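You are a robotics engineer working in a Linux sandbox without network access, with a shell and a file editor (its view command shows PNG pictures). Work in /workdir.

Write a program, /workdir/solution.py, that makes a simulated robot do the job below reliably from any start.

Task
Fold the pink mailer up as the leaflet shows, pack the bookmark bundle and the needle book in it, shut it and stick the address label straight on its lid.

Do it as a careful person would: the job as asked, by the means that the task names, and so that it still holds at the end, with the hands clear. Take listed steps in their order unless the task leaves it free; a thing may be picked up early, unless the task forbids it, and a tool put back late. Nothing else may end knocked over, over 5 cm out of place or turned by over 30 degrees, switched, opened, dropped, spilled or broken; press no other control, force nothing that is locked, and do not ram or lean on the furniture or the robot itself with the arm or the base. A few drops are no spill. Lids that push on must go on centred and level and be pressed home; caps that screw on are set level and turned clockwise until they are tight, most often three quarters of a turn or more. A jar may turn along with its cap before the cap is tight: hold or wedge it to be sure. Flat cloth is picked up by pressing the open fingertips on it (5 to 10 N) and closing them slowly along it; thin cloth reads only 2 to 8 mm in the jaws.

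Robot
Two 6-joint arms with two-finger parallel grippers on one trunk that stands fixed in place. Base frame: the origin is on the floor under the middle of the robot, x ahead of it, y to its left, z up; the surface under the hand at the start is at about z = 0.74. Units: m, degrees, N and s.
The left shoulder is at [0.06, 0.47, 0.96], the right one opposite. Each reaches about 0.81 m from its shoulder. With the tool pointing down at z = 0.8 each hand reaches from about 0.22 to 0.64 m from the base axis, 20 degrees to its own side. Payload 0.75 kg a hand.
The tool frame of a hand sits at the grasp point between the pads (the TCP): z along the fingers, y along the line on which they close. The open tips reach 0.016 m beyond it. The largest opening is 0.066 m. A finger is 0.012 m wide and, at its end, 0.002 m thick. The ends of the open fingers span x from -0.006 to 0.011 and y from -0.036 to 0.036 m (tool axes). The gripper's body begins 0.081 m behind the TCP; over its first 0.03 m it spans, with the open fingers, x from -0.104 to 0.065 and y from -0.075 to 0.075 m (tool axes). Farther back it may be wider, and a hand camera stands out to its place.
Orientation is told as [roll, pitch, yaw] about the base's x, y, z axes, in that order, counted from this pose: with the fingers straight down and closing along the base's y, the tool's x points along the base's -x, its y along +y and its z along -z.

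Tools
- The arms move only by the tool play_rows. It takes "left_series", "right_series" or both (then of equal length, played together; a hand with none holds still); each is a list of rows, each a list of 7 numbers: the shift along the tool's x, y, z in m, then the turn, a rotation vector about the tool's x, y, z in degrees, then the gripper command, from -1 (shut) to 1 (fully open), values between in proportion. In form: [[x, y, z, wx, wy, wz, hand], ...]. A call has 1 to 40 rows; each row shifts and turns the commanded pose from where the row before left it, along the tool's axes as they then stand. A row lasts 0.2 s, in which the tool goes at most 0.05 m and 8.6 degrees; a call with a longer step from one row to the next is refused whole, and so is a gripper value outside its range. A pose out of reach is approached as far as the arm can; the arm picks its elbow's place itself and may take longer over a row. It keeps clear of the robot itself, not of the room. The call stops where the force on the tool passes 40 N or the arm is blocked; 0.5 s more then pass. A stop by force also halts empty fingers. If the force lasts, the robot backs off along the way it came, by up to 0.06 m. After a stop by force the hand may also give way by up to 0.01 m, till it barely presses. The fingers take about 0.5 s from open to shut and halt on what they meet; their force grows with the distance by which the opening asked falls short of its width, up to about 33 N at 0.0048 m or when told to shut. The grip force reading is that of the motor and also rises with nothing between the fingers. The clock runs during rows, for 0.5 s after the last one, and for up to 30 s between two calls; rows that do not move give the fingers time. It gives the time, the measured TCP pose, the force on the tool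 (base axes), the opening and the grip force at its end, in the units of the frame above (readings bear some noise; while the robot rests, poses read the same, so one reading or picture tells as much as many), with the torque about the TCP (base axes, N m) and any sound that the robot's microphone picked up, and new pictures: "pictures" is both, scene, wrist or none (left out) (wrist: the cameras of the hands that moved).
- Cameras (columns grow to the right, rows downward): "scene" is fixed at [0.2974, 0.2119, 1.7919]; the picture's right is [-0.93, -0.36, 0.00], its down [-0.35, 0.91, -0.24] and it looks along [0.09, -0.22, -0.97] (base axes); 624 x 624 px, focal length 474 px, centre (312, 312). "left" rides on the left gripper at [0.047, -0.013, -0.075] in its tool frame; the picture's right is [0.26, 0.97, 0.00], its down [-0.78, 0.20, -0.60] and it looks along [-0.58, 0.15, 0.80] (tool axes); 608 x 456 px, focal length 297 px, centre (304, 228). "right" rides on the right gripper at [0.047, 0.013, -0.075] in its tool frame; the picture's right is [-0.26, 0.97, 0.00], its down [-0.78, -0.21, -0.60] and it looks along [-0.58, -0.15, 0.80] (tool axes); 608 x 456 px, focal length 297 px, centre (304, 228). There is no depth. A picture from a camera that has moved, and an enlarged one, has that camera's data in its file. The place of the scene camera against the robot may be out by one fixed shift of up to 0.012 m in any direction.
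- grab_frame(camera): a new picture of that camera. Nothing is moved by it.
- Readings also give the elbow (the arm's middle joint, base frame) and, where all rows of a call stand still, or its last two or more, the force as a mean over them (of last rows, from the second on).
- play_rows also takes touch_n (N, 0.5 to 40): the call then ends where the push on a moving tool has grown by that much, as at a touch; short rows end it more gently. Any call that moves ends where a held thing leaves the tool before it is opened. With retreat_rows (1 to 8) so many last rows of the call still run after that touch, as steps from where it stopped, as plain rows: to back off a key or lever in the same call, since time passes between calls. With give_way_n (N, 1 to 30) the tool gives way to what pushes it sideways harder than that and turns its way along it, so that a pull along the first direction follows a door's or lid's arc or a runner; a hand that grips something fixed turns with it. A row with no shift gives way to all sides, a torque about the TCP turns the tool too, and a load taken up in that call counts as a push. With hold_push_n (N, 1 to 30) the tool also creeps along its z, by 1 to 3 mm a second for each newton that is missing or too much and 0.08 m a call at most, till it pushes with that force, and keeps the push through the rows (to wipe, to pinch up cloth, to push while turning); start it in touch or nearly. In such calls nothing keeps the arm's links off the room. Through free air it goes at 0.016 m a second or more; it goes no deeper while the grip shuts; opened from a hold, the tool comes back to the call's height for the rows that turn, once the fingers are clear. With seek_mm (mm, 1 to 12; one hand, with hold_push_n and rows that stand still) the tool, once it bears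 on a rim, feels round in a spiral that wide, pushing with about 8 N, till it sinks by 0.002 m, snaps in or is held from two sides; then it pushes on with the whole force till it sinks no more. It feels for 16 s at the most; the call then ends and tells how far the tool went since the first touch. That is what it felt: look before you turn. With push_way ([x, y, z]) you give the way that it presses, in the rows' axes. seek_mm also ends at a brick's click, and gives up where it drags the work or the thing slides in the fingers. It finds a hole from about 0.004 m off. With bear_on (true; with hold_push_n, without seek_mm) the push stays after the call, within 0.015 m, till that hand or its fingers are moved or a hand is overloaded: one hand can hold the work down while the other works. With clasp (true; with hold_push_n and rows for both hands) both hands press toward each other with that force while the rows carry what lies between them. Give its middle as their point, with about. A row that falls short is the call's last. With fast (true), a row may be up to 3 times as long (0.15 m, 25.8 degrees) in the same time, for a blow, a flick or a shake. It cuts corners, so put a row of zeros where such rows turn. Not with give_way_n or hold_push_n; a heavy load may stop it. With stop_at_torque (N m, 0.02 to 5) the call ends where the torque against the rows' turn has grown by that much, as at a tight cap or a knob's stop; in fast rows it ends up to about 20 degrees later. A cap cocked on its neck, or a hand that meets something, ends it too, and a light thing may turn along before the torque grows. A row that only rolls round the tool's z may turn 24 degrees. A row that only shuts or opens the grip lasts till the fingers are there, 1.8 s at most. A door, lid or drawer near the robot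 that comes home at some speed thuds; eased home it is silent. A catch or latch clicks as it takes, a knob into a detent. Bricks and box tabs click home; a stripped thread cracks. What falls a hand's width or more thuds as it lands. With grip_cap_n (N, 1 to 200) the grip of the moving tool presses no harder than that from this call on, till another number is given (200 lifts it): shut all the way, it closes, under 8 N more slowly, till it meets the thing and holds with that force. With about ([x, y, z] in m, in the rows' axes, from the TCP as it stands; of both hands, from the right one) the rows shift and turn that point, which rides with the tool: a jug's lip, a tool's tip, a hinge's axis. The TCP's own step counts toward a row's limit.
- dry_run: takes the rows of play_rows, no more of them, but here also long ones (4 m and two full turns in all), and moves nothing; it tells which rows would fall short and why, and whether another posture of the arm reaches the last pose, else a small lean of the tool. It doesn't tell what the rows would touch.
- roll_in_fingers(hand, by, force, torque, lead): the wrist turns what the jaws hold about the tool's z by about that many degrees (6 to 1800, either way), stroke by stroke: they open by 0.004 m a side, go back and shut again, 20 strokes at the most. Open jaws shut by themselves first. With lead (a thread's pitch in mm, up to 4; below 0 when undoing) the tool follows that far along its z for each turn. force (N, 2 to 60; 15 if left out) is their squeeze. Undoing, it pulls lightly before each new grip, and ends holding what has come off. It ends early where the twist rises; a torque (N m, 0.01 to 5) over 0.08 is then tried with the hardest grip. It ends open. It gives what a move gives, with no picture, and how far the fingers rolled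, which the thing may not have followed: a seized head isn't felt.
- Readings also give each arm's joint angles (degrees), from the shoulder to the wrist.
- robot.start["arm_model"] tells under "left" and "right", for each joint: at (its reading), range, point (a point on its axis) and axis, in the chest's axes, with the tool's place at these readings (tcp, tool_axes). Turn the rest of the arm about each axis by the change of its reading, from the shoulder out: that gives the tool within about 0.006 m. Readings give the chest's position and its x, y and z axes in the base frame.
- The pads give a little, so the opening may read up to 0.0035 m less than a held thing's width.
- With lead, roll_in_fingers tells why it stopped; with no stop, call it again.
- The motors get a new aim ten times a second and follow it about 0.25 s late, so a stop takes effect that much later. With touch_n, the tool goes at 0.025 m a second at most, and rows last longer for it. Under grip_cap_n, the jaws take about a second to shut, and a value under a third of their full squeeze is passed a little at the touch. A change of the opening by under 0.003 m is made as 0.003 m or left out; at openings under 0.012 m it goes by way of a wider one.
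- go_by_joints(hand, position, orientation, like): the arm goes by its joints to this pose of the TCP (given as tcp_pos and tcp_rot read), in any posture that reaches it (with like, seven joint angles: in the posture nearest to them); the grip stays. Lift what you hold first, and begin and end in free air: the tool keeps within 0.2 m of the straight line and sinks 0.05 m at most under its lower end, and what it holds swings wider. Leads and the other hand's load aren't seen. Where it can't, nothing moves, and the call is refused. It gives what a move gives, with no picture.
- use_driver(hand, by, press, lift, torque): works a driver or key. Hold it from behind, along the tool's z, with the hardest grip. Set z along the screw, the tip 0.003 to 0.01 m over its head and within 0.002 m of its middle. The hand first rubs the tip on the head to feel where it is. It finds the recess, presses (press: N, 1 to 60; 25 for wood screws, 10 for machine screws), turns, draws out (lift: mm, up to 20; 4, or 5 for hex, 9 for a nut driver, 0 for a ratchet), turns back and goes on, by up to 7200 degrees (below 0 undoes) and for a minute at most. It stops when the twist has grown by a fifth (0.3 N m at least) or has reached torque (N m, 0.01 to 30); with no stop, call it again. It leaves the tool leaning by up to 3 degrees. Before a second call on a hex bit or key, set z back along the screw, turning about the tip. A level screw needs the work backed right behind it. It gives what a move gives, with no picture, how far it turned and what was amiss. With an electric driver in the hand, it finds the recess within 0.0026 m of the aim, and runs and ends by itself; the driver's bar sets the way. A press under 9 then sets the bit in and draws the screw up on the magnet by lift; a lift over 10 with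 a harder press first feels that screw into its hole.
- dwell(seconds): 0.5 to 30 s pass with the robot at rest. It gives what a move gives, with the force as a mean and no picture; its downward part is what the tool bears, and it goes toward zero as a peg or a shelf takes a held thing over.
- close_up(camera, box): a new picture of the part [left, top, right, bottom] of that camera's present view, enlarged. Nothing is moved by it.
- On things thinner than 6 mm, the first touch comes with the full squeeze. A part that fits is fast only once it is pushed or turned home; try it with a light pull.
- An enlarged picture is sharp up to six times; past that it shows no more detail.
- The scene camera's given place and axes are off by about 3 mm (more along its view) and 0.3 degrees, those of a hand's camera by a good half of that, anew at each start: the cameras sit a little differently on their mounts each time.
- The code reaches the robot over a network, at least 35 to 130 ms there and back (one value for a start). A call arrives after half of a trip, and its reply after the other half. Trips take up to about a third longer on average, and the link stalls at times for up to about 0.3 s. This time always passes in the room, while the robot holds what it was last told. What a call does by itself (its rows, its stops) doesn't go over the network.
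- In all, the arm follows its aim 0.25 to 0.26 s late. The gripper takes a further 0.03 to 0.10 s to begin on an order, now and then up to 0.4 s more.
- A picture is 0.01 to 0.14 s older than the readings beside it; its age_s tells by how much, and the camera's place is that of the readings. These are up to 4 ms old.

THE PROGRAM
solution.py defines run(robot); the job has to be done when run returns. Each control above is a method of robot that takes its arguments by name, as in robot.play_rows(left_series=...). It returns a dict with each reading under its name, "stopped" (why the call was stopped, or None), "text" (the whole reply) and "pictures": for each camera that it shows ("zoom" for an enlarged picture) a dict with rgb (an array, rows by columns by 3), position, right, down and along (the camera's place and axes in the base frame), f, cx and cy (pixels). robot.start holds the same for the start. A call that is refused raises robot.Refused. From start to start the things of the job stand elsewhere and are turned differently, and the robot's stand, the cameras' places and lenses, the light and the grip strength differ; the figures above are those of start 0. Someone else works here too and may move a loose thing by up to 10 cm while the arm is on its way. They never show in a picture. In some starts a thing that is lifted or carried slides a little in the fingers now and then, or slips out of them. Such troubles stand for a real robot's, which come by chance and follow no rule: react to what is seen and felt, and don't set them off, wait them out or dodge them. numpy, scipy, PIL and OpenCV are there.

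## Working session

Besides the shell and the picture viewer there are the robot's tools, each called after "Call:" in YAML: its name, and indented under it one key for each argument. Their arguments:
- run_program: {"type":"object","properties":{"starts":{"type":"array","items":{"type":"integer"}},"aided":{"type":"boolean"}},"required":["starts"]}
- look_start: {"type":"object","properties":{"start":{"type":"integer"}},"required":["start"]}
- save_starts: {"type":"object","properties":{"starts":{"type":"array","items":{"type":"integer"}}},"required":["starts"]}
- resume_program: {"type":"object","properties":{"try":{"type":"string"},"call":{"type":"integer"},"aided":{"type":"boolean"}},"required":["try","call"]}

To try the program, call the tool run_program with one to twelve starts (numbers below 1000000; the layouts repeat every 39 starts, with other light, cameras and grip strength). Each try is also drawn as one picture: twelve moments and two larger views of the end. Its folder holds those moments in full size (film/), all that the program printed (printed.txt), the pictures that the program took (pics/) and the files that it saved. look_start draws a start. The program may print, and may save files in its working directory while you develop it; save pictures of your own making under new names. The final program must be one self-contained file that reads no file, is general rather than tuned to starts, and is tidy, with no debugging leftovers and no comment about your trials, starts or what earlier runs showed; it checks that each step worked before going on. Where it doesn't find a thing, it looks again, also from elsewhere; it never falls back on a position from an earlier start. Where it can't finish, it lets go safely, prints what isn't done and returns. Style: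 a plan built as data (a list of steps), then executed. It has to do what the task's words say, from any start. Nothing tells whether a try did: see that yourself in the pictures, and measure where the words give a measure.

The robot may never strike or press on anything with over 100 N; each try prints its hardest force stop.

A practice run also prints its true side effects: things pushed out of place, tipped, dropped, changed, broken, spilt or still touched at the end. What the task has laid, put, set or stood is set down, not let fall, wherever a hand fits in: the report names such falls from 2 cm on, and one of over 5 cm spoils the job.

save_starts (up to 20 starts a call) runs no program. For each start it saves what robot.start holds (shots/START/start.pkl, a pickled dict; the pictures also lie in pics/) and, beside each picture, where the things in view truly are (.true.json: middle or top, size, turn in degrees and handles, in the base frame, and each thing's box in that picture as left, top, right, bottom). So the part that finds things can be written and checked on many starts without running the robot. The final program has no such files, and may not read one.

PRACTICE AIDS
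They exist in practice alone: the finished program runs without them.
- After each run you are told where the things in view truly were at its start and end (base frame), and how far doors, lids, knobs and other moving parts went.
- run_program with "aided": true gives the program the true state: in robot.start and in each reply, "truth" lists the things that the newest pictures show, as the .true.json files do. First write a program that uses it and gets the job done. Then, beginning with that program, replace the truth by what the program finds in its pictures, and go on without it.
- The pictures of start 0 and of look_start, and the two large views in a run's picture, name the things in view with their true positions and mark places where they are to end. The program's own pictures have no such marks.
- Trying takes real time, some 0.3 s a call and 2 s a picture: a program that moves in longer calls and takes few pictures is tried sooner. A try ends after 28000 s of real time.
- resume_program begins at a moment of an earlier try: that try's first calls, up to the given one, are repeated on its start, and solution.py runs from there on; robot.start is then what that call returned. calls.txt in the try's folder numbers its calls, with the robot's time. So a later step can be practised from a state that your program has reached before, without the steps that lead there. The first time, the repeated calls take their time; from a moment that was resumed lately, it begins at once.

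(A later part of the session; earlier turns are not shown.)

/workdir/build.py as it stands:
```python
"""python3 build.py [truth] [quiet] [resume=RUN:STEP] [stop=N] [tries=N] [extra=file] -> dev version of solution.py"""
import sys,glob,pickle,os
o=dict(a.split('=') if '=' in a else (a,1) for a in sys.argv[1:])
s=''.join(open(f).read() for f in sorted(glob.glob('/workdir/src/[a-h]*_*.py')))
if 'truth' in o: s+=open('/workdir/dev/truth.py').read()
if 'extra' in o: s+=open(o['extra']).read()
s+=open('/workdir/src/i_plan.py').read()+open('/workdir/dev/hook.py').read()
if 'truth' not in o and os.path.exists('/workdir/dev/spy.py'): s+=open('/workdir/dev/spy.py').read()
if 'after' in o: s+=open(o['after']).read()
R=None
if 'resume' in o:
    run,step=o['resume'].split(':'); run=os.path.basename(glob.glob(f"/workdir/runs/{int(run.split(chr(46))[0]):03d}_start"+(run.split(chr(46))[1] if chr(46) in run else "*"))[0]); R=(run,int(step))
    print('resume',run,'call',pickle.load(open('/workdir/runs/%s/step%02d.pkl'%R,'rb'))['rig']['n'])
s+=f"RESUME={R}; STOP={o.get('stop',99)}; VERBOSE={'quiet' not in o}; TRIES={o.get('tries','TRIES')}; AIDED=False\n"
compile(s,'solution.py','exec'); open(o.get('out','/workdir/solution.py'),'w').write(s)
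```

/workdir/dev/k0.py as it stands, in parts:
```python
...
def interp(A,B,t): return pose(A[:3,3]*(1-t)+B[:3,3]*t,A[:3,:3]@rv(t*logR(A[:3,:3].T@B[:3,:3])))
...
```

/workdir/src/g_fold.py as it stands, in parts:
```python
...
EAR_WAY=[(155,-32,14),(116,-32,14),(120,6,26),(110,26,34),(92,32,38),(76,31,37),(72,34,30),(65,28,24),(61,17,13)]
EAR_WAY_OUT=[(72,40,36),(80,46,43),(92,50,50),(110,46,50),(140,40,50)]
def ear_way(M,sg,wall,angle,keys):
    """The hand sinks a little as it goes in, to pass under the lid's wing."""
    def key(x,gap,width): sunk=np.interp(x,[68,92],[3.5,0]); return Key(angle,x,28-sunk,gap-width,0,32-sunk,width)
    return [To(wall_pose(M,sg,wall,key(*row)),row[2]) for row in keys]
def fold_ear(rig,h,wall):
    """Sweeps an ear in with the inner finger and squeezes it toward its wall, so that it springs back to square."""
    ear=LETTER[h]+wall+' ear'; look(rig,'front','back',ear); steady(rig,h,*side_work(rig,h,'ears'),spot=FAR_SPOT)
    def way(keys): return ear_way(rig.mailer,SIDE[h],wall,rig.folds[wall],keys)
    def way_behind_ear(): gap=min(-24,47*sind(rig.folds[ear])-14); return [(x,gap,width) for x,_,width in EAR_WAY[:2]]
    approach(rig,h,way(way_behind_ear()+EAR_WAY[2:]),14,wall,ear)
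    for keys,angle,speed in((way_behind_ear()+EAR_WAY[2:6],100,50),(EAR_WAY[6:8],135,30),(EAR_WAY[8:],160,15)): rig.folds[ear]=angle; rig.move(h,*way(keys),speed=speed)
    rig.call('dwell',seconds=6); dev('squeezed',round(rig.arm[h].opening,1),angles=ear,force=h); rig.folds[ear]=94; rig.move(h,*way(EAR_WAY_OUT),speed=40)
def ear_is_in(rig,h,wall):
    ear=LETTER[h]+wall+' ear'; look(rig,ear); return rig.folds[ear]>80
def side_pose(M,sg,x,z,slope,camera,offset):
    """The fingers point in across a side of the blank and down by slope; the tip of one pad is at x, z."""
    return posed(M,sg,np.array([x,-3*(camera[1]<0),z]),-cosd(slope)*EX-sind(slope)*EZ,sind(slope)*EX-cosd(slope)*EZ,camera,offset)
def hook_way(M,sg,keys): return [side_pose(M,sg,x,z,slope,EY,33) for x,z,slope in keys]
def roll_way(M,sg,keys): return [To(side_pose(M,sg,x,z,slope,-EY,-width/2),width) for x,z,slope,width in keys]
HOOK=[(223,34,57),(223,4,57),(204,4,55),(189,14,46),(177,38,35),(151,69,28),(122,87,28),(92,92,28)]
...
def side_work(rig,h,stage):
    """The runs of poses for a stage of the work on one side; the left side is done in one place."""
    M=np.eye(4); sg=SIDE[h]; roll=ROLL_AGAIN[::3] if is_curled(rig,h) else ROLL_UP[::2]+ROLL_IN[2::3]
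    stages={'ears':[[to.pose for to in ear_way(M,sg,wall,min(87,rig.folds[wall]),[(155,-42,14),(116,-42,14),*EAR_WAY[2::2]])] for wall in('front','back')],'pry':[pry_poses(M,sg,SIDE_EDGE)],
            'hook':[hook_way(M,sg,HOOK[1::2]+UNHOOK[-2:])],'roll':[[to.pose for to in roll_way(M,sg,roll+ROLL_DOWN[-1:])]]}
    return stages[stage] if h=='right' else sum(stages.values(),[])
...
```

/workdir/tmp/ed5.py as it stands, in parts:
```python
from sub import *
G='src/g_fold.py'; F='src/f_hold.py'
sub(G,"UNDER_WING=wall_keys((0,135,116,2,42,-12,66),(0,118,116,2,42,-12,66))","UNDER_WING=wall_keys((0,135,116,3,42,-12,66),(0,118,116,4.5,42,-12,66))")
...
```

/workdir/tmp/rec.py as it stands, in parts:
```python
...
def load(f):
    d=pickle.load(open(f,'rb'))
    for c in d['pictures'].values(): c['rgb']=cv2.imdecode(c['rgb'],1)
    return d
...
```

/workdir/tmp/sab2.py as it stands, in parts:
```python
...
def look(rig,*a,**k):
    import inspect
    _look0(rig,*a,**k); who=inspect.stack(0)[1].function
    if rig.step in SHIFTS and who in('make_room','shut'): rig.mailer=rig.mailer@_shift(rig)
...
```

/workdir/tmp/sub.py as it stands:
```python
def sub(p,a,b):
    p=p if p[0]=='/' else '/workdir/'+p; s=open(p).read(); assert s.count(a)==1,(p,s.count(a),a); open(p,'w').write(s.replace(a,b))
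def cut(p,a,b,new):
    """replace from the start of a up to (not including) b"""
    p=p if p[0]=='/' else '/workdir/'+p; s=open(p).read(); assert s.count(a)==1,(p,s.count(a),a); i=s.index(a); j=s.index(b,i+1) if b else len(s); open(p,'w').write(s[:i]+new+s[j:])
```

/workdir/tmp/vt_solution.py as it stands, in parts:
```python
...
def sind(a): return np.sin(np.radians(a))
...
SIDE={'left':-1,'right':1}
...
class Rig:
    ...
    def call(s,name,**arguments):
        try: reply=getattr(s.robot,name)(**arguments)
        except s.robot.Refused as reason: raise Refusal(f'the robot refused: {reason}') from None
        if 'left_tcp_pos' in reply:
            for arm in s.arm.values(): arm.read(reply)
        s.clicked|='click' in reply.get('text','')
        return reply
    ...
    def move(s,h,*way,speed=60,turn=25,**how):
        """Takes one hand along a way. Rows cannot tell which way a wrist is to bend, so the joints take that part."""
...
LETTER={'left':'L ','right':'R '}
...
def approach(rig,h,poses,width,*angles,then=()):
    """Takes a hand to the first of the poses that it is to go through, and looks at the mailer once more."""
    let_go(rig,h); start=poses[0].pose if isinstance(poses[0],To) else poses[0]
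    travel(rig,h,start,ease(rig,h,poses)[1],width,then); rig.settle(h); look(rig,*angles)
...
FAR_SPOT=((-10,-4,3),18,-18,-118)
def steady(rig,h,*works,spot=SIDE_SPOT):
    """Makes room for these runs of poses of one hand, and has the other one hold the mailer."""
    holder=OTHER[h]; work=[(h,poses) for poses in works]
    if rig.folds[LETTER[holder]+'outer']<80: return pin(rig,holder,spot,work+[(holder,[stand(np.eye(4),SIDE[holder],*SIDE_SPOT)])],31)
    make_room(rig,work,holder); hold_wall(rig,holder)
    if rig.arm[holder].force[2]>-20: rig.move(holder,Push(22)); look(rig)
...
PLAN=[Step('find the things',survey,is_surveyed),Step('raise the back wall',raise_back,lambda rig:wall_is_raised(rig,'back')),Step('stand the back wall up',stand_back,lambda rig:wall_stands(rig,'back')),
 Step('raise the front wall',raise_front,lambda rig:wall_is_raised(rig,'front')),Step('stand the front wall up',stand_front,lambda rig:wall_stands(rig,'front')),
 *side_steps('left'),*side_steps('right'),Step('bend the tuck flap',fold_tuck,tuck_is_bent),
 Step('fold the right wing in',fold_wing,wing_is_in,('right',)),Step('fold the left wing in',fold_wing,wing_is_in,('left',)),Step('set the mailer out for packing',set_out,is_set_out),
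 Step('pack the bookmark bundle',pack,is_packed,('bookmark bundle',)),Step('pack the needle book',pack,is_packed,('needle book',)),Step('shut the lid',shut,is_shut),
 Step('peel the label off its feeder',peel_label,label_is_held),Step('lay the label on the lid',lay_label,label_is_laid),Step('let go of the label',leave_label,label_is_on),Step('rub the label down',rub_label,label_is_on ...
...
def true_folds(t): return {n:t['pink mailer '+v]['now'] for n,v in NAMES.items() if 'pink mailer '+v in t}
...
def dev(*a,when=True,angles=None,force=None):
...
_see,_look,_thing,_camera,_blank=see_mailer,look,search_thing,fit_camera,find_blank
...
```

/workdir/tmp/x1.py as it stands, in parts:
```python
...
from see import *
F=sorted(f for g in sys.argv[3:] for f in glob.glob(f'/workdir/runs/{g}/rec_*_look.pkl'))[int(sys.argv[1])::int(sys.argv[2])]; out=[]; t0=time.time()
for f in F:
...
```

```bash
cd /workdir && grep " X " runs/093_start0/log.txt | cut -d' ' -f4- | cut -c1-170
```

```text
start w65.9 False LT=1.4 LI=12.7 front=87.0 back=80.5 tip [-240.1   -2.9   64. ] lag[ 1 -1  0] F[ -6 -10   0]
roll w62.5 False LO=90.6 LT=35.8 LI=31.2 front=87.0 back=80.4 LFE=94.4 LBE=93.2 tip [-99.7  -0.6  64. ] lag[ 3 -2 -2] F[-11 -10   5]
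roll w51.8 False LO=90.5 LT=72.5 LI=29.3 front=87.0 back=80.5 LFE=94.5 LBE=93.4 tip [-88.2  -0.3  51.3] lag[ 2 -3 -3] F[-9 -9  6]
roll w54.8 False LO=90.5 LT=78.8 LI=37.3 front=87.0 back=81.0 LFE=94.5 LBE=94.2 tip [-79.9   0.5  41.5] lag[ 1 -4 -4] F[-11 -10   4]
roll w42.5 False LO=87.7 LT=83.3 LI=46.8 front=87.0 back=81.3 LFE=93.9 LBE=88.9 tip [-80.8  -1.2  41. ] lag[-2 -2 -4] F[-10  -9   4]
roll w33.7 False LO=88.1 LT=83.3 LI=60.4 front=87.0 back=81.4 LFE=91.9 LBE=89.0 tip [-82.1  -3.3  39.9] lag[-4  0 -3] F[-12 -11   3]
roll w30.0 False LO=88.4 LT=83.5 LI=68.1 front=87.0 back=81.4 LFE=91.2 LBE=89.1 tip [-82.6  -4.   38.7] lag[-5  1 -2] F[-14 -12   3]
shut w14.1 False LO=90.5 LT=71.5 LI=100.4 front=86.9 back=81.8 LFE=93.1 LBE=92.5 tip [-85.4  -3.5  37.7] lag[-2  0 -1] F[18 14  0]
shut w8.9 False LO=90.4 LT=65.9 LI=114.0 front=87.0 back=81.8 LFE=90.0 LBE=90.0 tip [-86.6  -3.7  37.6] lag[-1  1 -1] F[16 13  2]
down w8.1 False LO=90.3 LT=61.7 LI=118.0 front=87.0 back=81.8 LFE=89.8 LBE=89.9 tip [-86.4  -3.7  37.1] lag[-2  1 -1] F[15 12  1]
down w8.5 False LO=90.4 LT=65.8 LI=114.0 front=87.0 back=81.8 LFE=90.0 LBE=90.0 tip [-86.3  -3.5  37.1] lag[-2  1 -7] F[-17 -16  10]
down w9.2 False LO=90.4 LT=71.2 LI=108.9 front=87.0 back=81.8 LFE=90.0 LBE=90.1 tip [-86.6  -3.5  36.9] lag[ -1   1 -10] F[-19 -17  15]
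down w10.0 False LO=90.4 LT=72.6 LI=107.5 front=87.0 back=81.8 LFE=90.0 LBE=90.1 tip [-86.6  -2.7  36.8] lag[ -1   0 -11] F[-19 -17  13]
down w10.4 False LO=90.4 LT=72.8 LI=107.4 front=87.0 back=81.8 LFE=90.0 LBE=90.1 tip [-86.7  -2.6  36.8] lag[ -1   0 -12] F[-20 -17  15]
down w10.4 False LO=90.4 LT=72.9 LI=107.2 front=87.0 back=81.8 LFE=90.0 LBE=90.1 tip [-86.5  -1.9  35.6] lag[ -1  -1 -13] F[-17 -16  17]
down w10.7 False LO=90.4 LT=73.1 LI=107.0 front=87.0 back=81.8 LFE=90.0 LBE=90.1 tip [-86.7  -1.   33.2] lag[ -1  -2 -12] F[-7 -7 16]
grip 10 w10.7 False LO=90.4 LT=73.4 LI=106.8 front=87.0 back=81.8 LFE=90.0 LBE=90.1 tip [-86.8  -0.7  30.3] lag[-1 -2 -9] F[-9 -7 12]
grip 7 w11.1 False LO=90.4 LT=73.5 LI=106.7 front=87.0 back=81.8 LFE=90.0 LBE=90.1 tip [-86.9  -0.6  28.4] lag[-1 -2 -8] F[-6 -5 11]
grip 4 w11.5 False LO=90.4 LT=73.5 LI=106.6 front=87.0 back=81.8 LFE=90.0 LBE=90.0 tip [-87.2  -0.9  25.5] lag[-1 -2 -5] F[-5 -6  7]
grip 24 w10.7 False LO=90.4 LT=73.3 LI=106.8 front=87.0 back=81.9 LFE=90.0 LBE=90.1 tip [-87.1  -0.8  25.4] lag[-1 -2 -5] F[-13 -11   1]
grip 33 w10.4 False LO=90.4 LT=72.9 LI=107.3 front=86.9 back=81.8 LFE=90.0 LBE=90.1 tip [-86.9  -0.8  25.3] lag[-1 -2 -4] F[-1  0 11]
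more (83, 15, 100, 10) w10.4 False LO=90.4 LT=72.9 LI=107.3 front=86.9 back=81.8 LFE=90.0 LBE=90.1 tip [-86.8  -0.6  25.3] lag[-1 -2 -9] F[-3 -1 15]
more (83, 12, 100, 10) w10.4 False LO=90.4 LT=72.8 LI=107.3 front=86.9 back=81.8 LFE=90.0 LBE=90.1 tip [-86.6  -0.5  25.2] lag[ -1  -2 -12] F[ 4  5 18]
more (83, 20, 90, 10) w8.1 False LO=90.2 LT=64.4 LI=115.4 front=86.9 back=81.8 LFE=89.7 LBE=89.7 tip [-85.9  -0.7  25.3] lag[-2 -2 -5] F[14 13  2]
```

```bash
cd /workdir/tmp && cat > t36.py <<'E'
from vt import *
names=[s.name for s in PLAN]
for r in sorted(glob.glob('/workdir/runs/089_*')+glob.glob('/workdir/runs/091_*')):
    seq={'back':{},'front':{}}
    for f in sorted(glob.glob(r+'/rec_*_look.pkl')):
        n=int(f.split('rec_')[1][:4])
        if n>640: break
        d=pickle.load(open(f,'rb')); t=true_folds(d['truth']); k=names.index(d['step'])
        for w in seq:
            if w in t: seq[w][k]=t[w]
    print(r[-11:].ljust(11),'B',' '.join(f"{seq['back'].get(k,0):3.0f}" for k in range(2,13)),' F',' '.join(f"{seq['front'].get(k,0):3.0f}" for k in range(4,13)))
E
python3 t36.py
```

```text
089_start11 B  88  84  84  80  86  86  88  88  88  89  89  F  88  87  87  87  88  89  89  89  89
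089_start17 B  88  86  85  83  84  84  88  89  89  89  89  F  90  89  89  89  89  88  88  88  88
089_start19 B  88  83  83  81  83  83  88  88  89  89  89  F  89  89  89  89  89  89  89  89  89
089_start23 B  89  85  84  82  86  85  88  88  88  89  89  F  88  87  87  87  88  89  89  89  89
089_start25 B  90  86  85  82  86  86  88  89  89  89  89  F  88  88  88  88  88  89  88  88  88
089_start27 B  89  86  86  85  88  87  88  88  89  89  89  F  88  88  88  88  88  89  89  89  89
089_start29 B  90  86  85  84  90  89  88  89  89  89  89  F  89  88  88  88  89  89  89  89  89
/089_start3 B  90  85  85  82  86  86  88  88  89  89  89  F  88  87  87  87  88  88  88  88  88
089_start30 B  88  86  85  82  88  87  88  89  89  89  89  F  90  89  89  88  89  89  89  89  88
089_start32 B  87  84  83  81  84  83  88  88  88  89  89  F  88  87  87  87  88  89  89  89  89
089_start34 B  88  84  83  81  82  82  88  89  89  89  89  F  89  88  88  88  88  89  89  89  89
/089_start7 B  89  84  84  82  86  86  88  89  89  89  89  F  88  87  87  87  88  89  89  89  89
/091_start0 B  89  85  84  82  80  80  87   0   0   0   0  F  88  87  87  87  86   0   0   0   0
091_start34 B  88  85  84  81  82  82  88  89  89  89  89  F  88  87  87  87  88  89  89  89  89
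091_start35 B  90  86  86  84  84  84  88  89  89  89  89  F  90  89  89  89  89  89  89  89  89
091_start37 B  89  86  85  84  86  86  88  89  89  89  89  F  89  89  89  89  89  89  89  89  89
091_start38 B  89  85  84  82  83  83  88  89  89  89  89  F  89  87  87  87  88  89  89  89  89
091_start40 B  90  86  85  83  89  89  89  89  89  89  89  F  88  88  88  88  88  89  89  89  89
091_start41 B  90  86  86  84  87  86  88  88  89  89  89  F  88  89  88  88  88  89  89  89  89
091_start42 B  90  84  84  83  87  87  88  88  89  89  89  F  88  88  88  88  88  88  88  89  89
```

```bash
cd /workdir/tmp && cat > t37.py <<'E'
from vt import *
names=[s.name for s in PLAN]
for r in ['/workdir/runs/091_start0','/workdir/runs/089_start32','/workdir/runs/091_start42']:
    log={}
    for l in open(r+'/log.txt'):
        a=l.split(); log.setdefault(int(a[0]),[a[1]]).append(a[2] if a[2] not in('look',) else '')
    last=0;out=[]
    for f in sorted(glob.glob(r+'/rec_*_look.pkl')):
        n=int(f.split('rec_')[1][:4]); d=pickle.load(open(f,'rb')); t=true_folds(d['truth']); k=names.index(d['step'])
        if k>7: break
        if k>=2 and t.get('back',0)>70:
            ev=sorted({x for m in log if last<m<=n for x in log[m][1:] if x}); out.append(f"[{k} n{n} t{log[n][0]} {'+'.join(ev)}] {t['back']:.1f}/{t.get('lid',0):.0f}")
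        last=n
    print(r,' '.join(out))
E
python3 t37.py
```

```text
/workdir/runs/091_start0 [2 n166 t241 held+overfolded+push] 95.0/-31 [2 n170 t244 ==] 88.6/-31 [3 n173 t244 place] 88.6/-31 [3 n185 t264 by+spot] 88.5/-31 [3 n203 t283 ] 86.3/-31 [3 n208 t289 ] 86.3/-31 [3 n216 t300 lag+pinch+pried] 85.5/-31 [3 n225 t318 by] 85.5/-31 [3 n229 t320 hold] 85.4/-31 [3 n243 t343 ==+lift+pinch] 85.0/-31 [4 n249 t354 ] 85.0/0 [4 n255 t359 hold] 85.0/0 [4 n264 t370 push] 85.0/0 [4 n268 t372 push] 84.4/0 [4 n272 t373 push] 84.3/0 [4 n277 t375 overfolded+push] 84.3/0 [4 n283 t411 held+push] 84.3/0 [4 n287 t414 ==] 84.3/0 [5 n290 t414 ] 84.3/0 [5 n293 t414 place] 84.3/0 [5 n306 t436 by+spot] 84.2/-31 [5 n329 t468 spot] 82.0/-31 [5 n350 t494 ] 81.6/-31 [5 n354 t496 hold] 81.5/-31 [5 n360 t503 ] 81.4/-31 [5 n368 t519 ==+squeezed] 81.5/-31 [6 n371 t519 ] 81.5/-31 [6 n377 t524 ] 81.5/-31 [6 n385 t541 ==+squeezed] 80.5/-31 [7 n388 t541 ] 80.5/-31 [7 n396 t561 ] 80.5/-31 [7 n400 t563 hold] 80.5/-31 [7 n406 t572 ] 80.5/0 [7 n414 t583 lag+pinch+pried] 80.5/0 [7 n419 t592 ] 80.5/0 [7 n424 t601 ==+hooked] 80.5/-31
/workdir/runs/089_start32 [2 n122 t176 held+overfolded+push] 89.0/-30 [2 n126 t179 ==] 87.4/-30 [3 n129 t179 ] 87.4/-30 [3 n134 t187 ] 87.1/-30 [3 n141 t196 by] 87.1/-30 [3 n150 t209 NOT+TROUBLE+lag+pinch+pried+stop:] 85.3/-30 [3 n153 t209 ] 85.3/-30 [3 n156 t209 ] 85.3/-30 [3 n161 t214 ] 85.3/-30 [3 n171 t233 by] 85.3/-30 [3 n175 t235 hold] 85.2/-30 [3 n190 t260 ==+lift+pinch] 84.0/-30 [4 n196 t272 ] 84.0/0 [4 n202 t277 hold] 84.0/0 [4 n211 t288 push] 84.0/0 [4 n215 t290 push] 83.3/0 [4 n219 t292 push] 83.2/0 [4 n224 t294 overfolded+push] 83.2/0 [4 n230 t330 held+push] 83.1/0 [4 n234 t333 ==] 83.1/0 [5 n237 t333 ] 83.1/0 [5 n240 t333 place] 83.0/0 [5 n253 t358 by+spot] 82.8/-29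 [5 n274 t384 ] 81.0/-29 [5 n278 t387 hold] 80.8/-29 [5 n286 t396 by] 80.8/-29 [5 n294 t412 ==+squeezed] 80.8/-29 [6 n297 t412 ] 80.8/-29 [6 n303 t418 ] 80.8/-29 [6 n311 t434 ==+squeezed] 83.5/-30 [7 n314 t434 ] 83.5/-30 [7 n324 t458 by] 83.5/-30 [7 n328 t460 hold] 83.4/-30 [7 n334 t468 ] 83.4/0 [7 n342 t480 lag+pinch+pried] 83.4/0 [7 n347 t489 ] 83.4/0 [7 n352 t498 ==+hooked] 83.4/0
/workdir/runs/091_start42 [2 n164 t248 held+overfolded+push] 97.4/-32 [2 n168 t251 ==] 89.7/-32 [3 n171 t251 ] 89.7/-32 [3 n176 t260 tight] 89.1/-32 [3 n184 t270 by] 89.1/-32 [3 n192 t282 lag+pinch+pried] 84.6/-32 [3 n198 t288 ] 84.6/-32 [3 n206 t300 lag+pinch+pried] 84.2/-32 [3 n215 t318 by] 84.2/-32 [3 n219 t321 hold] 84.1/-32 [3 n233 t345 ==+lift+pinch] 84.0/-32 [4 n239 t357 ] 84.0/0 [4 n245 t362 hold] 84.0/0 [4 n254 t374 push] 84.0/0 [4 n258 t376 push] 83.9/0 [4 n262 t378 push] 83.9/0 [4 n267 t380 overfolded+push] 84.0/0 [4 n273 t416 held+push] 83.9/0 [4 n277 t420 ==] 83.9/0 [5 n280 t420 ] 83.9/0 [5 n283 t420 place+tight] 83.9/0 [5 n295 t444 by+spot] 83.9/-32 [5 n320 t481 by] 82.8/-32 [5 n324 t483 hold] 82.8/-32 [5 n330 t490 ] 82.8/-32 [5 n340 t510 ==+squeezed+stop:] 82.8/-32 [6 n343 t510 ] 82.8/-32 [6 n349 t516 ] 82.8/-32 [6 n357 t533 ==+squeezed] 87.2/-32 [7 n360 t533 tight] 87.2/-32 [7 n368 t556 ] 87.0/-32 [7 n372 t559 hold] 86.9/-32 [7 n378 t568 ] 86.9/0 [7 n386 t580 lag+pinch+pried] 86.9/0 [7 n391 t589 ] 86.9/0 [7 n396 t598 ==+hooked] 86.9/-32
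```

```bash
cd /workdir/tmp && cat > ed2.py <<'E'
from sub import *
cut('src/g_fold.py',"def fold_ear(rig,h,wall):","def side_pose(",'''def fold_ear(rig,h,wall):
    """Sweeps an ear in with the inner finger and squeezes it toward its wall, so that it springs back to square.

    The outer finger meanwhile rights a wall that has sagged, since its ear would stand too high for the side.
    """
    ear=LETTER[h]+wall+' ear'; look(rig,'front','back',ear); steady(rig,h,*side_work(rig,h,'ears'),spot=FAR_SPOT)
    def way(keys): return ear_way(rig.mailer,SIDE[h],wall,rig.folds[wall],keys)
    def way_behind_ear(): gap=min(-24,47*sind(rig.folds[ear])-14); return [(x,gap,width) for x,_,width in EAR_WAY[:2]]
    approach(rig,h,way(way_behind_ear()+EAR_WAY[2:]),14,wall,ear)
    for keys,angle,speed in((way_behind_ear()+EAR_WAY[2:6],100,50),(EAR_WAY[6:8],135,30)): rig.folds[ear]=angle; rig.move(h,*way(keys),speed=speed)
    rig.folds.update({ear:160,wall:np.interp(rig.folds[wall],[80,88],[98,88])}); rig.move(h,*way(EAR_WAY[8:]),speed=15); rig.call('dwell',seconds=6)
    dev('squeezed',round(rig.arm[h].opening,1),angles=(ear,wall),force=h); rig.folds.update({ear:94,wall:88}); rig.move(h,*way(EAR_WAY_OUT),speed=40)
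def ear_is_in(rig,h,wall):
    ear=LETTER[h]+wall+' ear'; look(rig,ear,wall); return rig.folds[ear]>80 and rig.folds[wall]>82.5
''')
E
python3 ed2.py; cd ..; python3 build.py resume=91.0:6 stop=9 tries=2
```

```text
resume 091_start0 call 368
```

Call:
resume_program:
  try: "091_start0"
  call: 368
  aided: true

```text
start 0: the program ran to its end; ended at 646 s after 107 calls; force stops 0; side effects: order box is still touched; picture: runs/094_start0/film.png
truly, at the start (base frame, m): pink mailer middle [0.357, -0.019, 0.741], turned -114.0 degrees; bookmark bundle middle [0.46, 0.282, 0.753], turned 134.0 degrees; pink mailer inside top [0.36, -0.021, 0.743], turned -114.0 degrees; needle book middle [0.538, 0.351, 0.753], turned 128.0 degrees; address label middle [0.399, -0.416, 0.815], turned -65.0 degrees; pink mailer left inner wall middle [0.433, 0.149, 0.741], turned to -0.0 degrees (shut 90.0, open 0.0); pink mailer left front ear middle [0.33, 0.114, 0.741], turned to -0.0 degrees (shut 90.0, open 0.0); pink mailer left wall top middle [0.42, 0.12, 0.741], turned to -0.0 degrees (shut 90.0, open 0.0); pink mailer right front ear middle [0.239, -0.087, 0.741], turned to -0.0 degrees (shut 90.0, open 0.0); pink mailer right outer wall middle [0.307, -0.129, 0.741], turned to -0.0 degrees (shut 90.0, open 0.0); pink mailer left outer wall middle [0.407, 0.09, 0.741], turned to -0.0 degrees (shut 90.0, open 0.0); pink mailer right wall top middle [0.293, -0.159, 0.741], turned to -0.0 degrees (shut 90.0, open 0.0); pink mailer right inner wall middle [0.28, -0.188, 0.741], turned to 0.0 degrees (shut 90.0, open 0.0); pink mailer front wall middle [0.283, 0.014, 0.741], turned to 0.0 degrees (shut 90.0, open 0.0); pink mailer right back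 ear middle [0.384, -0.152, 0.741], turned to 0.0 degrees (shut 90.0, open 0.0); white order tray middle [0.501, 0.318, 0.746], turned 132.0 degrees
truly, at the end (base frame, m): pink mailer middle [0.344, -0.094, 0.741], turned -101.0 degrees; bookmark bundle middle [0.46, 0.282, 0.753], turned 134.0 degrees; pink mailer inside top [0.348, -0.095, 0.743], turned -101.0 degrees; needle book middle [0.538, 0.351, 0.753], turned 128.0 degrees; address label middle [0.399, -0.416, 0.815], turned -65.0 degrees; pink mailer left wall top middle [0.36, -0.008, 0.8], turned to 94.8 degrees (shut 90.0, open 0.0); pink mailer right outer wall middle [0.322, -0.213, 0.742], turned to 0.4 degrees (shut 90.0, open 0.0); pink mailer front wall middle [0.293, -0.085, 0.771], turned to 88.5 degrees (shut 90.0, open 0.0); pink mailer right front ear middle [0.267, -0.191, 0.769], turned to -13.4 degrees (shut 90.0, open 0.0); pink mailer left inner wall middle [0.359, -0.012, 0.771], turned to 84.5 degrees (shut 90.0, open 0.0); pink mailer left outer wall middle [0.361, -0.005, 0.771], turned to 89.5 degrees (shut 90.0, open 0.0); pink mailer back wall middle [0.395, -0.104, 0.771], turned to 88.4 degrees (shut 90.0, open 0.0); pink mailer left front ear middle [0.331, -0.003, 0.77], turned to 89.4 degrees (shut 90.0, open 0.0); pink mailer left lid wing middle [0.441, -0.01, 0.843], turned to 1.3 degrees (shut 90.0, open 0.0); pink mailer right back ear middle [0.387, -0.211, 0.769], turned to -31.0 degrees (shut 90.0, open 0.0); pink mailer right wall top middle [0.316, -0.245, 0.742], turned to -0.2 degrees (shut 90.0, open 0.0)
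truly, parts that move: pink mailer left inner wall turns from 90 (shut) to 0 (open) degrees: -0 at the start, -0 to 111.8 on the way, 84.5 at the end; pink mailer left front ear turns from 90 (shut) to 0 (open) degrees: -0 at the start, -30 to 165.4 on the way, 89.4 at the end; pink mailer left wall top turns from 90 (shut) to 0 (open) degrees: -0 at the start, -0.2 to 98.2 on the way, 94.8 at the end; pink mailer right front ear turns from 90 (shut) to 0 (open) degrees: -0 at the start, -27.9 to 0.3 on the way, -13.4 at the end; pink mailer right outer wall turns from 90 (shut) to 0 (open) degrees: -0 at the start, -0.1 to 1.6 on the way, 0.4 at the end; pink mailer left outer wall turns from 90 (shut) to 0 (open) degrees: -0 at the start, -4.4 to 90.5 on the way, 89.5 at the end; pink mailer right wall top turns from 90 (shut) to 0 (open) degrees: -0 at the start, -0.3 to 1.2 on the way, -0.2 at the end; pink mailer right inner wall turns from 90 (shut) to 0 (open) degrees: 0 at the start, 0 to 0.3 on the way, 0.2 at the end
calls 475 sim 646 real 137
```

```bash
cd /workdir && grep -E "squeezed|back=|shut|down|pressed|TROU" runs/094_start0/log.txt | cut -c1-150
```

```text
371 519 look (0.0,0.1,-0.0) err(-1.6,-3.5,-0.8) 1192/37 front=88/87(e88,s0) back=81/82(e81,s0) LBE=-32/-31(e-32,s1)
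377 524 look (0.1,-0.4,-0.0) err(-1.4,-3.9,-0.8) 1179/40 back=81/82(e81,s1) LBE=-32/-31(e-32,s1)
382 538 squeezed 12.9 LBE=154 back=93 lag[ 6 -6  3] F[ 3  9 -8]
386 541 look (0.7,-0.0,0.1) err(-0.9,-3.0,-0.7) 1109/33 back=88/88(e88,s0) LBE=91/89(e94,s1)
447 624 shut 12.2 LO=90 LT=69 LI=111 lag[-2  4 -2] F[-5 -6 -2]
449 626 shut 8.9 LO=90 LT=68 LI=112 lag[-1  3 -2] F[11  8  0]
451 627 down 8.5 False LO=90 LT=68 LI=112 lag[-2  4 -2] F[15 11  1]
453 628 down 8.5 False LO=90 LT=72 LI=108 lag[-2  3 -8] F[-16 -16  10]
455 629 down 9.2 False LO=90 LT=78 LI=102 lag[ -2   3 -11] F[-19 -18  15]
457 631 down 10.0 True LO=90 LT=80 LI=101 lag[ -2   2 -11] F[-16 -15  14]
472 646 pressed True LO=90 LT=95 LI=84
```

```bash
cd /workdir && awk '/== 20 /,/== 23 /' runs/091_start38/log.txt | cut -c1-130; echo; grep -B9 -A4 "^403 571 TROU" runs/091_start40/log.txt | cut -c1-140; echo; grep -B9 -A6 "TROUBLE the label" runs/091_start42/log.txt | cut -c1-120
```

```text
838 1153 == 20 peel the label off its feeder
842 1157 look (0.7,0.3,-0.0) err(3.3,13.4,-0.0) 708/3
844 1157 thing feeder err(1.4,11.6,0.6) z815 0
844 1157 find feeder 0.64
844 1157 label plan 16 0 1 50
847 1164 by joints [-0.2  0.1  0.1 -0.5  0.4  0.8]
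850 1167 thing label err(2.1,11.2,-0.0) z815 0
850 1167 again label 0.5 1 1
852 1172 label pinch 0.0
857 1180 peer left 24
862 1186 thing label err(6.1,12.9,0.2) z865 46
862 1186 label held 0.72 (1.8,0.4,7.4)
862 1186 == 21 lay the label on the lid
864 1186 look (-0.4,-0.5,0.3) err(3.0,12.9,0.3) 525/11
868 1190 look (-0.0,0.1,0.2) err(3.0,13.0,0.5) 486/8
870 1194 NOT DONE lay the label on the lid
872 1194 look (-0.0,-0.8,-0.1) err(2.9,12.2,0.4) 522/15
876 1198 look (-0.1,0.7,0.3) err(2.8,12.9,0.7) 474/9
878 1202 == 22 let go of the label
878 1202 dab 8 (44, 35, 90)
893 1241 by joints [ 0.1  1.6  0.  -0.6 -0.3  1.1]
895 1246 peer left 24
901 1250 look (1.3,1.3,-0.5) err(4.0,13.2,0.1) 1092/10
903 1250 thing label err(2.8,11.7,-0.3) z800 3
903 1250 label on 0.9 (-4.7,-4.7,-2.4)
903 1250 == 23 rub the label down

374 528 look (0.4,-0.5,0.1) err(1.7,7.3,0.3) 1237/27 front=88/88(e88,s1) LFE=-4/-4(e-5,s1)
377 534 stop: stopped in row 3 (left hand): the held thing left the tool; the commanded pose is now the 
380 544 squeezed 13.4 lag[-1  1  1] F[-4 -4  1]
384 547 look (1.5,1.5,-0.6) err(1.2,7.4,0.7) 1194/17 LFE=92/93(e94,s1)
384 547 == 6 fold the left back ear in
387 547 look (0.1,0.0,-0.0) err(1.3,7.5,0.7) 1179/20 front=88/88(e89,s1) back=82/83(e82,s1) LBE=-34/-34(e-34,s1)
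395 554 look (0.0,-0.3,-0.0) err(1.3,7.2,0.6) 1130/9 back=82/83(e82,s1) LBE=-34/-34(e-34,s1)
399 568 squeezed 12.9 lag[ 13 -17  -6] F[-9 -6  5]
403 571 look (-5.5,-15.0,9.6) err(3.5,7.1,0.2) 857/19 LBE=93/30(e94,s1)
403 571 TROUBLE the mailer has moved
404 573 NOT DONE fold the left back ear in
407 573 look (0.6,4.7,0.0) err(3.1,6.8,0.2) 866/18 front=106/88(e99,s2) back=89/89(e90,s1) LBE=96/30(e93,s1)
410 573 look (-0.2,0.0,-0.0) err(2.9,6.9,0.2) 832/21 front=107/88(e106,s2) LBE=98/30(e96,s2)
410 573 place 11 [340. -90.] -100

807 1154 == 20 peel the label off its feeder
811 1158 look (-0.0,0.6,-0.0) err(-2.0,0.1,0.1) 731/8
813 1158 thing feeder err(-1.6,2.4,-0.6) z815 0
813 1158 find feeder 0.52
813 1158 SABOTAGE shift 50 -50 10
813 1158 label plan 16 -20 1 35
816 1166 by joints [ 0.1  0.8 -0.  -0.5  0.1  0.7]
819 1169 thing label err(75.3,-24.6,-10.2) z815 0
819 1169 again label 0.08 36 20
819 1169 TROUBLE the label has moved
819 1169 NOT DONE peel the label off its feeder
821 1173 by joints [ 0.1 -0.1  1.1 -2.1 -0.5  2.8]
825 1177 look (0.1,-0.1,0.0) err(-1.9,0.0,0.1) 734/7
827 1177 thing feeder err(-2.0,2.4,-0.7) z815 0
827 1177 find feeder 0.47
827 1177 label plan 16 -20 1 50
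```

```bash
cd /workdir && sed -n '/^410 573 place/,/== 7 /p' runs/091_start40/log.txt | cut -c1-150; cd tmp; python3 see.py 91.40 330 1 395 403 407 -f
```

```text
410 573 place 11 [340. -90.] -100
412 587 spot left 16 ((170, 0, 3), 15, 0, 0)
418 592 look (0.4,-0.8,-0.0) err(3.3,6.1,0.2) 1222/21 front=89/88(e107,s1) LBE=98/30(e98,s5)
419 594 hold left lag[ 0 -1  0] F[6 3 9]
419 594 spot right 16 ((105, 160, 3), 15, 80, 180)
426 601 look (-0.9,0.0,0.0) err(2.4,6.1,0.2) 899/23 LBE=98/30(e98,s5)
427 603 hold right lag[-2  1  3] F[-3  5  7]
428 606 dragged left lag[ 0 -1  0] F[-2 -6 10]
428 606 dragged right lag[-2  4  3] F[-13  15   4]
433 609 look (-0.1,5.1,2.1) err(1.8,7.4,0.1) 995/23 LBE=98/30(e98,s5)
441 626 look (0.1,0.2,0.1) err(1.9,7.6,0.2) 900/15 LBE=97/30(e98,s2)
442 629 hold right lag[-1  1  0] F[-4  2 16]
445 629 look (0.2,-0.1,-0.0) err(2.2,7.4,0.2) 886/14 LBE=98/30(e98,s2)
453 637 look (0.3,-0.4,0.0) err(2.5,7.1,0.2) 936/19 back=85/85(e87,s1) LBE=30/30(e98,s1)
457 651 squeezed 13.4 lag[ 10 -11  -4] F[-10  -9   5]
461 654 look (2.9,1.2,-1.5) err(2.1,7.9,0.7) 1080/23 LBE=94/86(e94,s1)
461 654 == 7 raise the left side
0395_look.pkl 1130 9 front=95/88
0403_look.pkl 857 19 front=99/88 LBE=93/30
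0407_look.pkl 866 18 front=106/88 LBE=96/30
```

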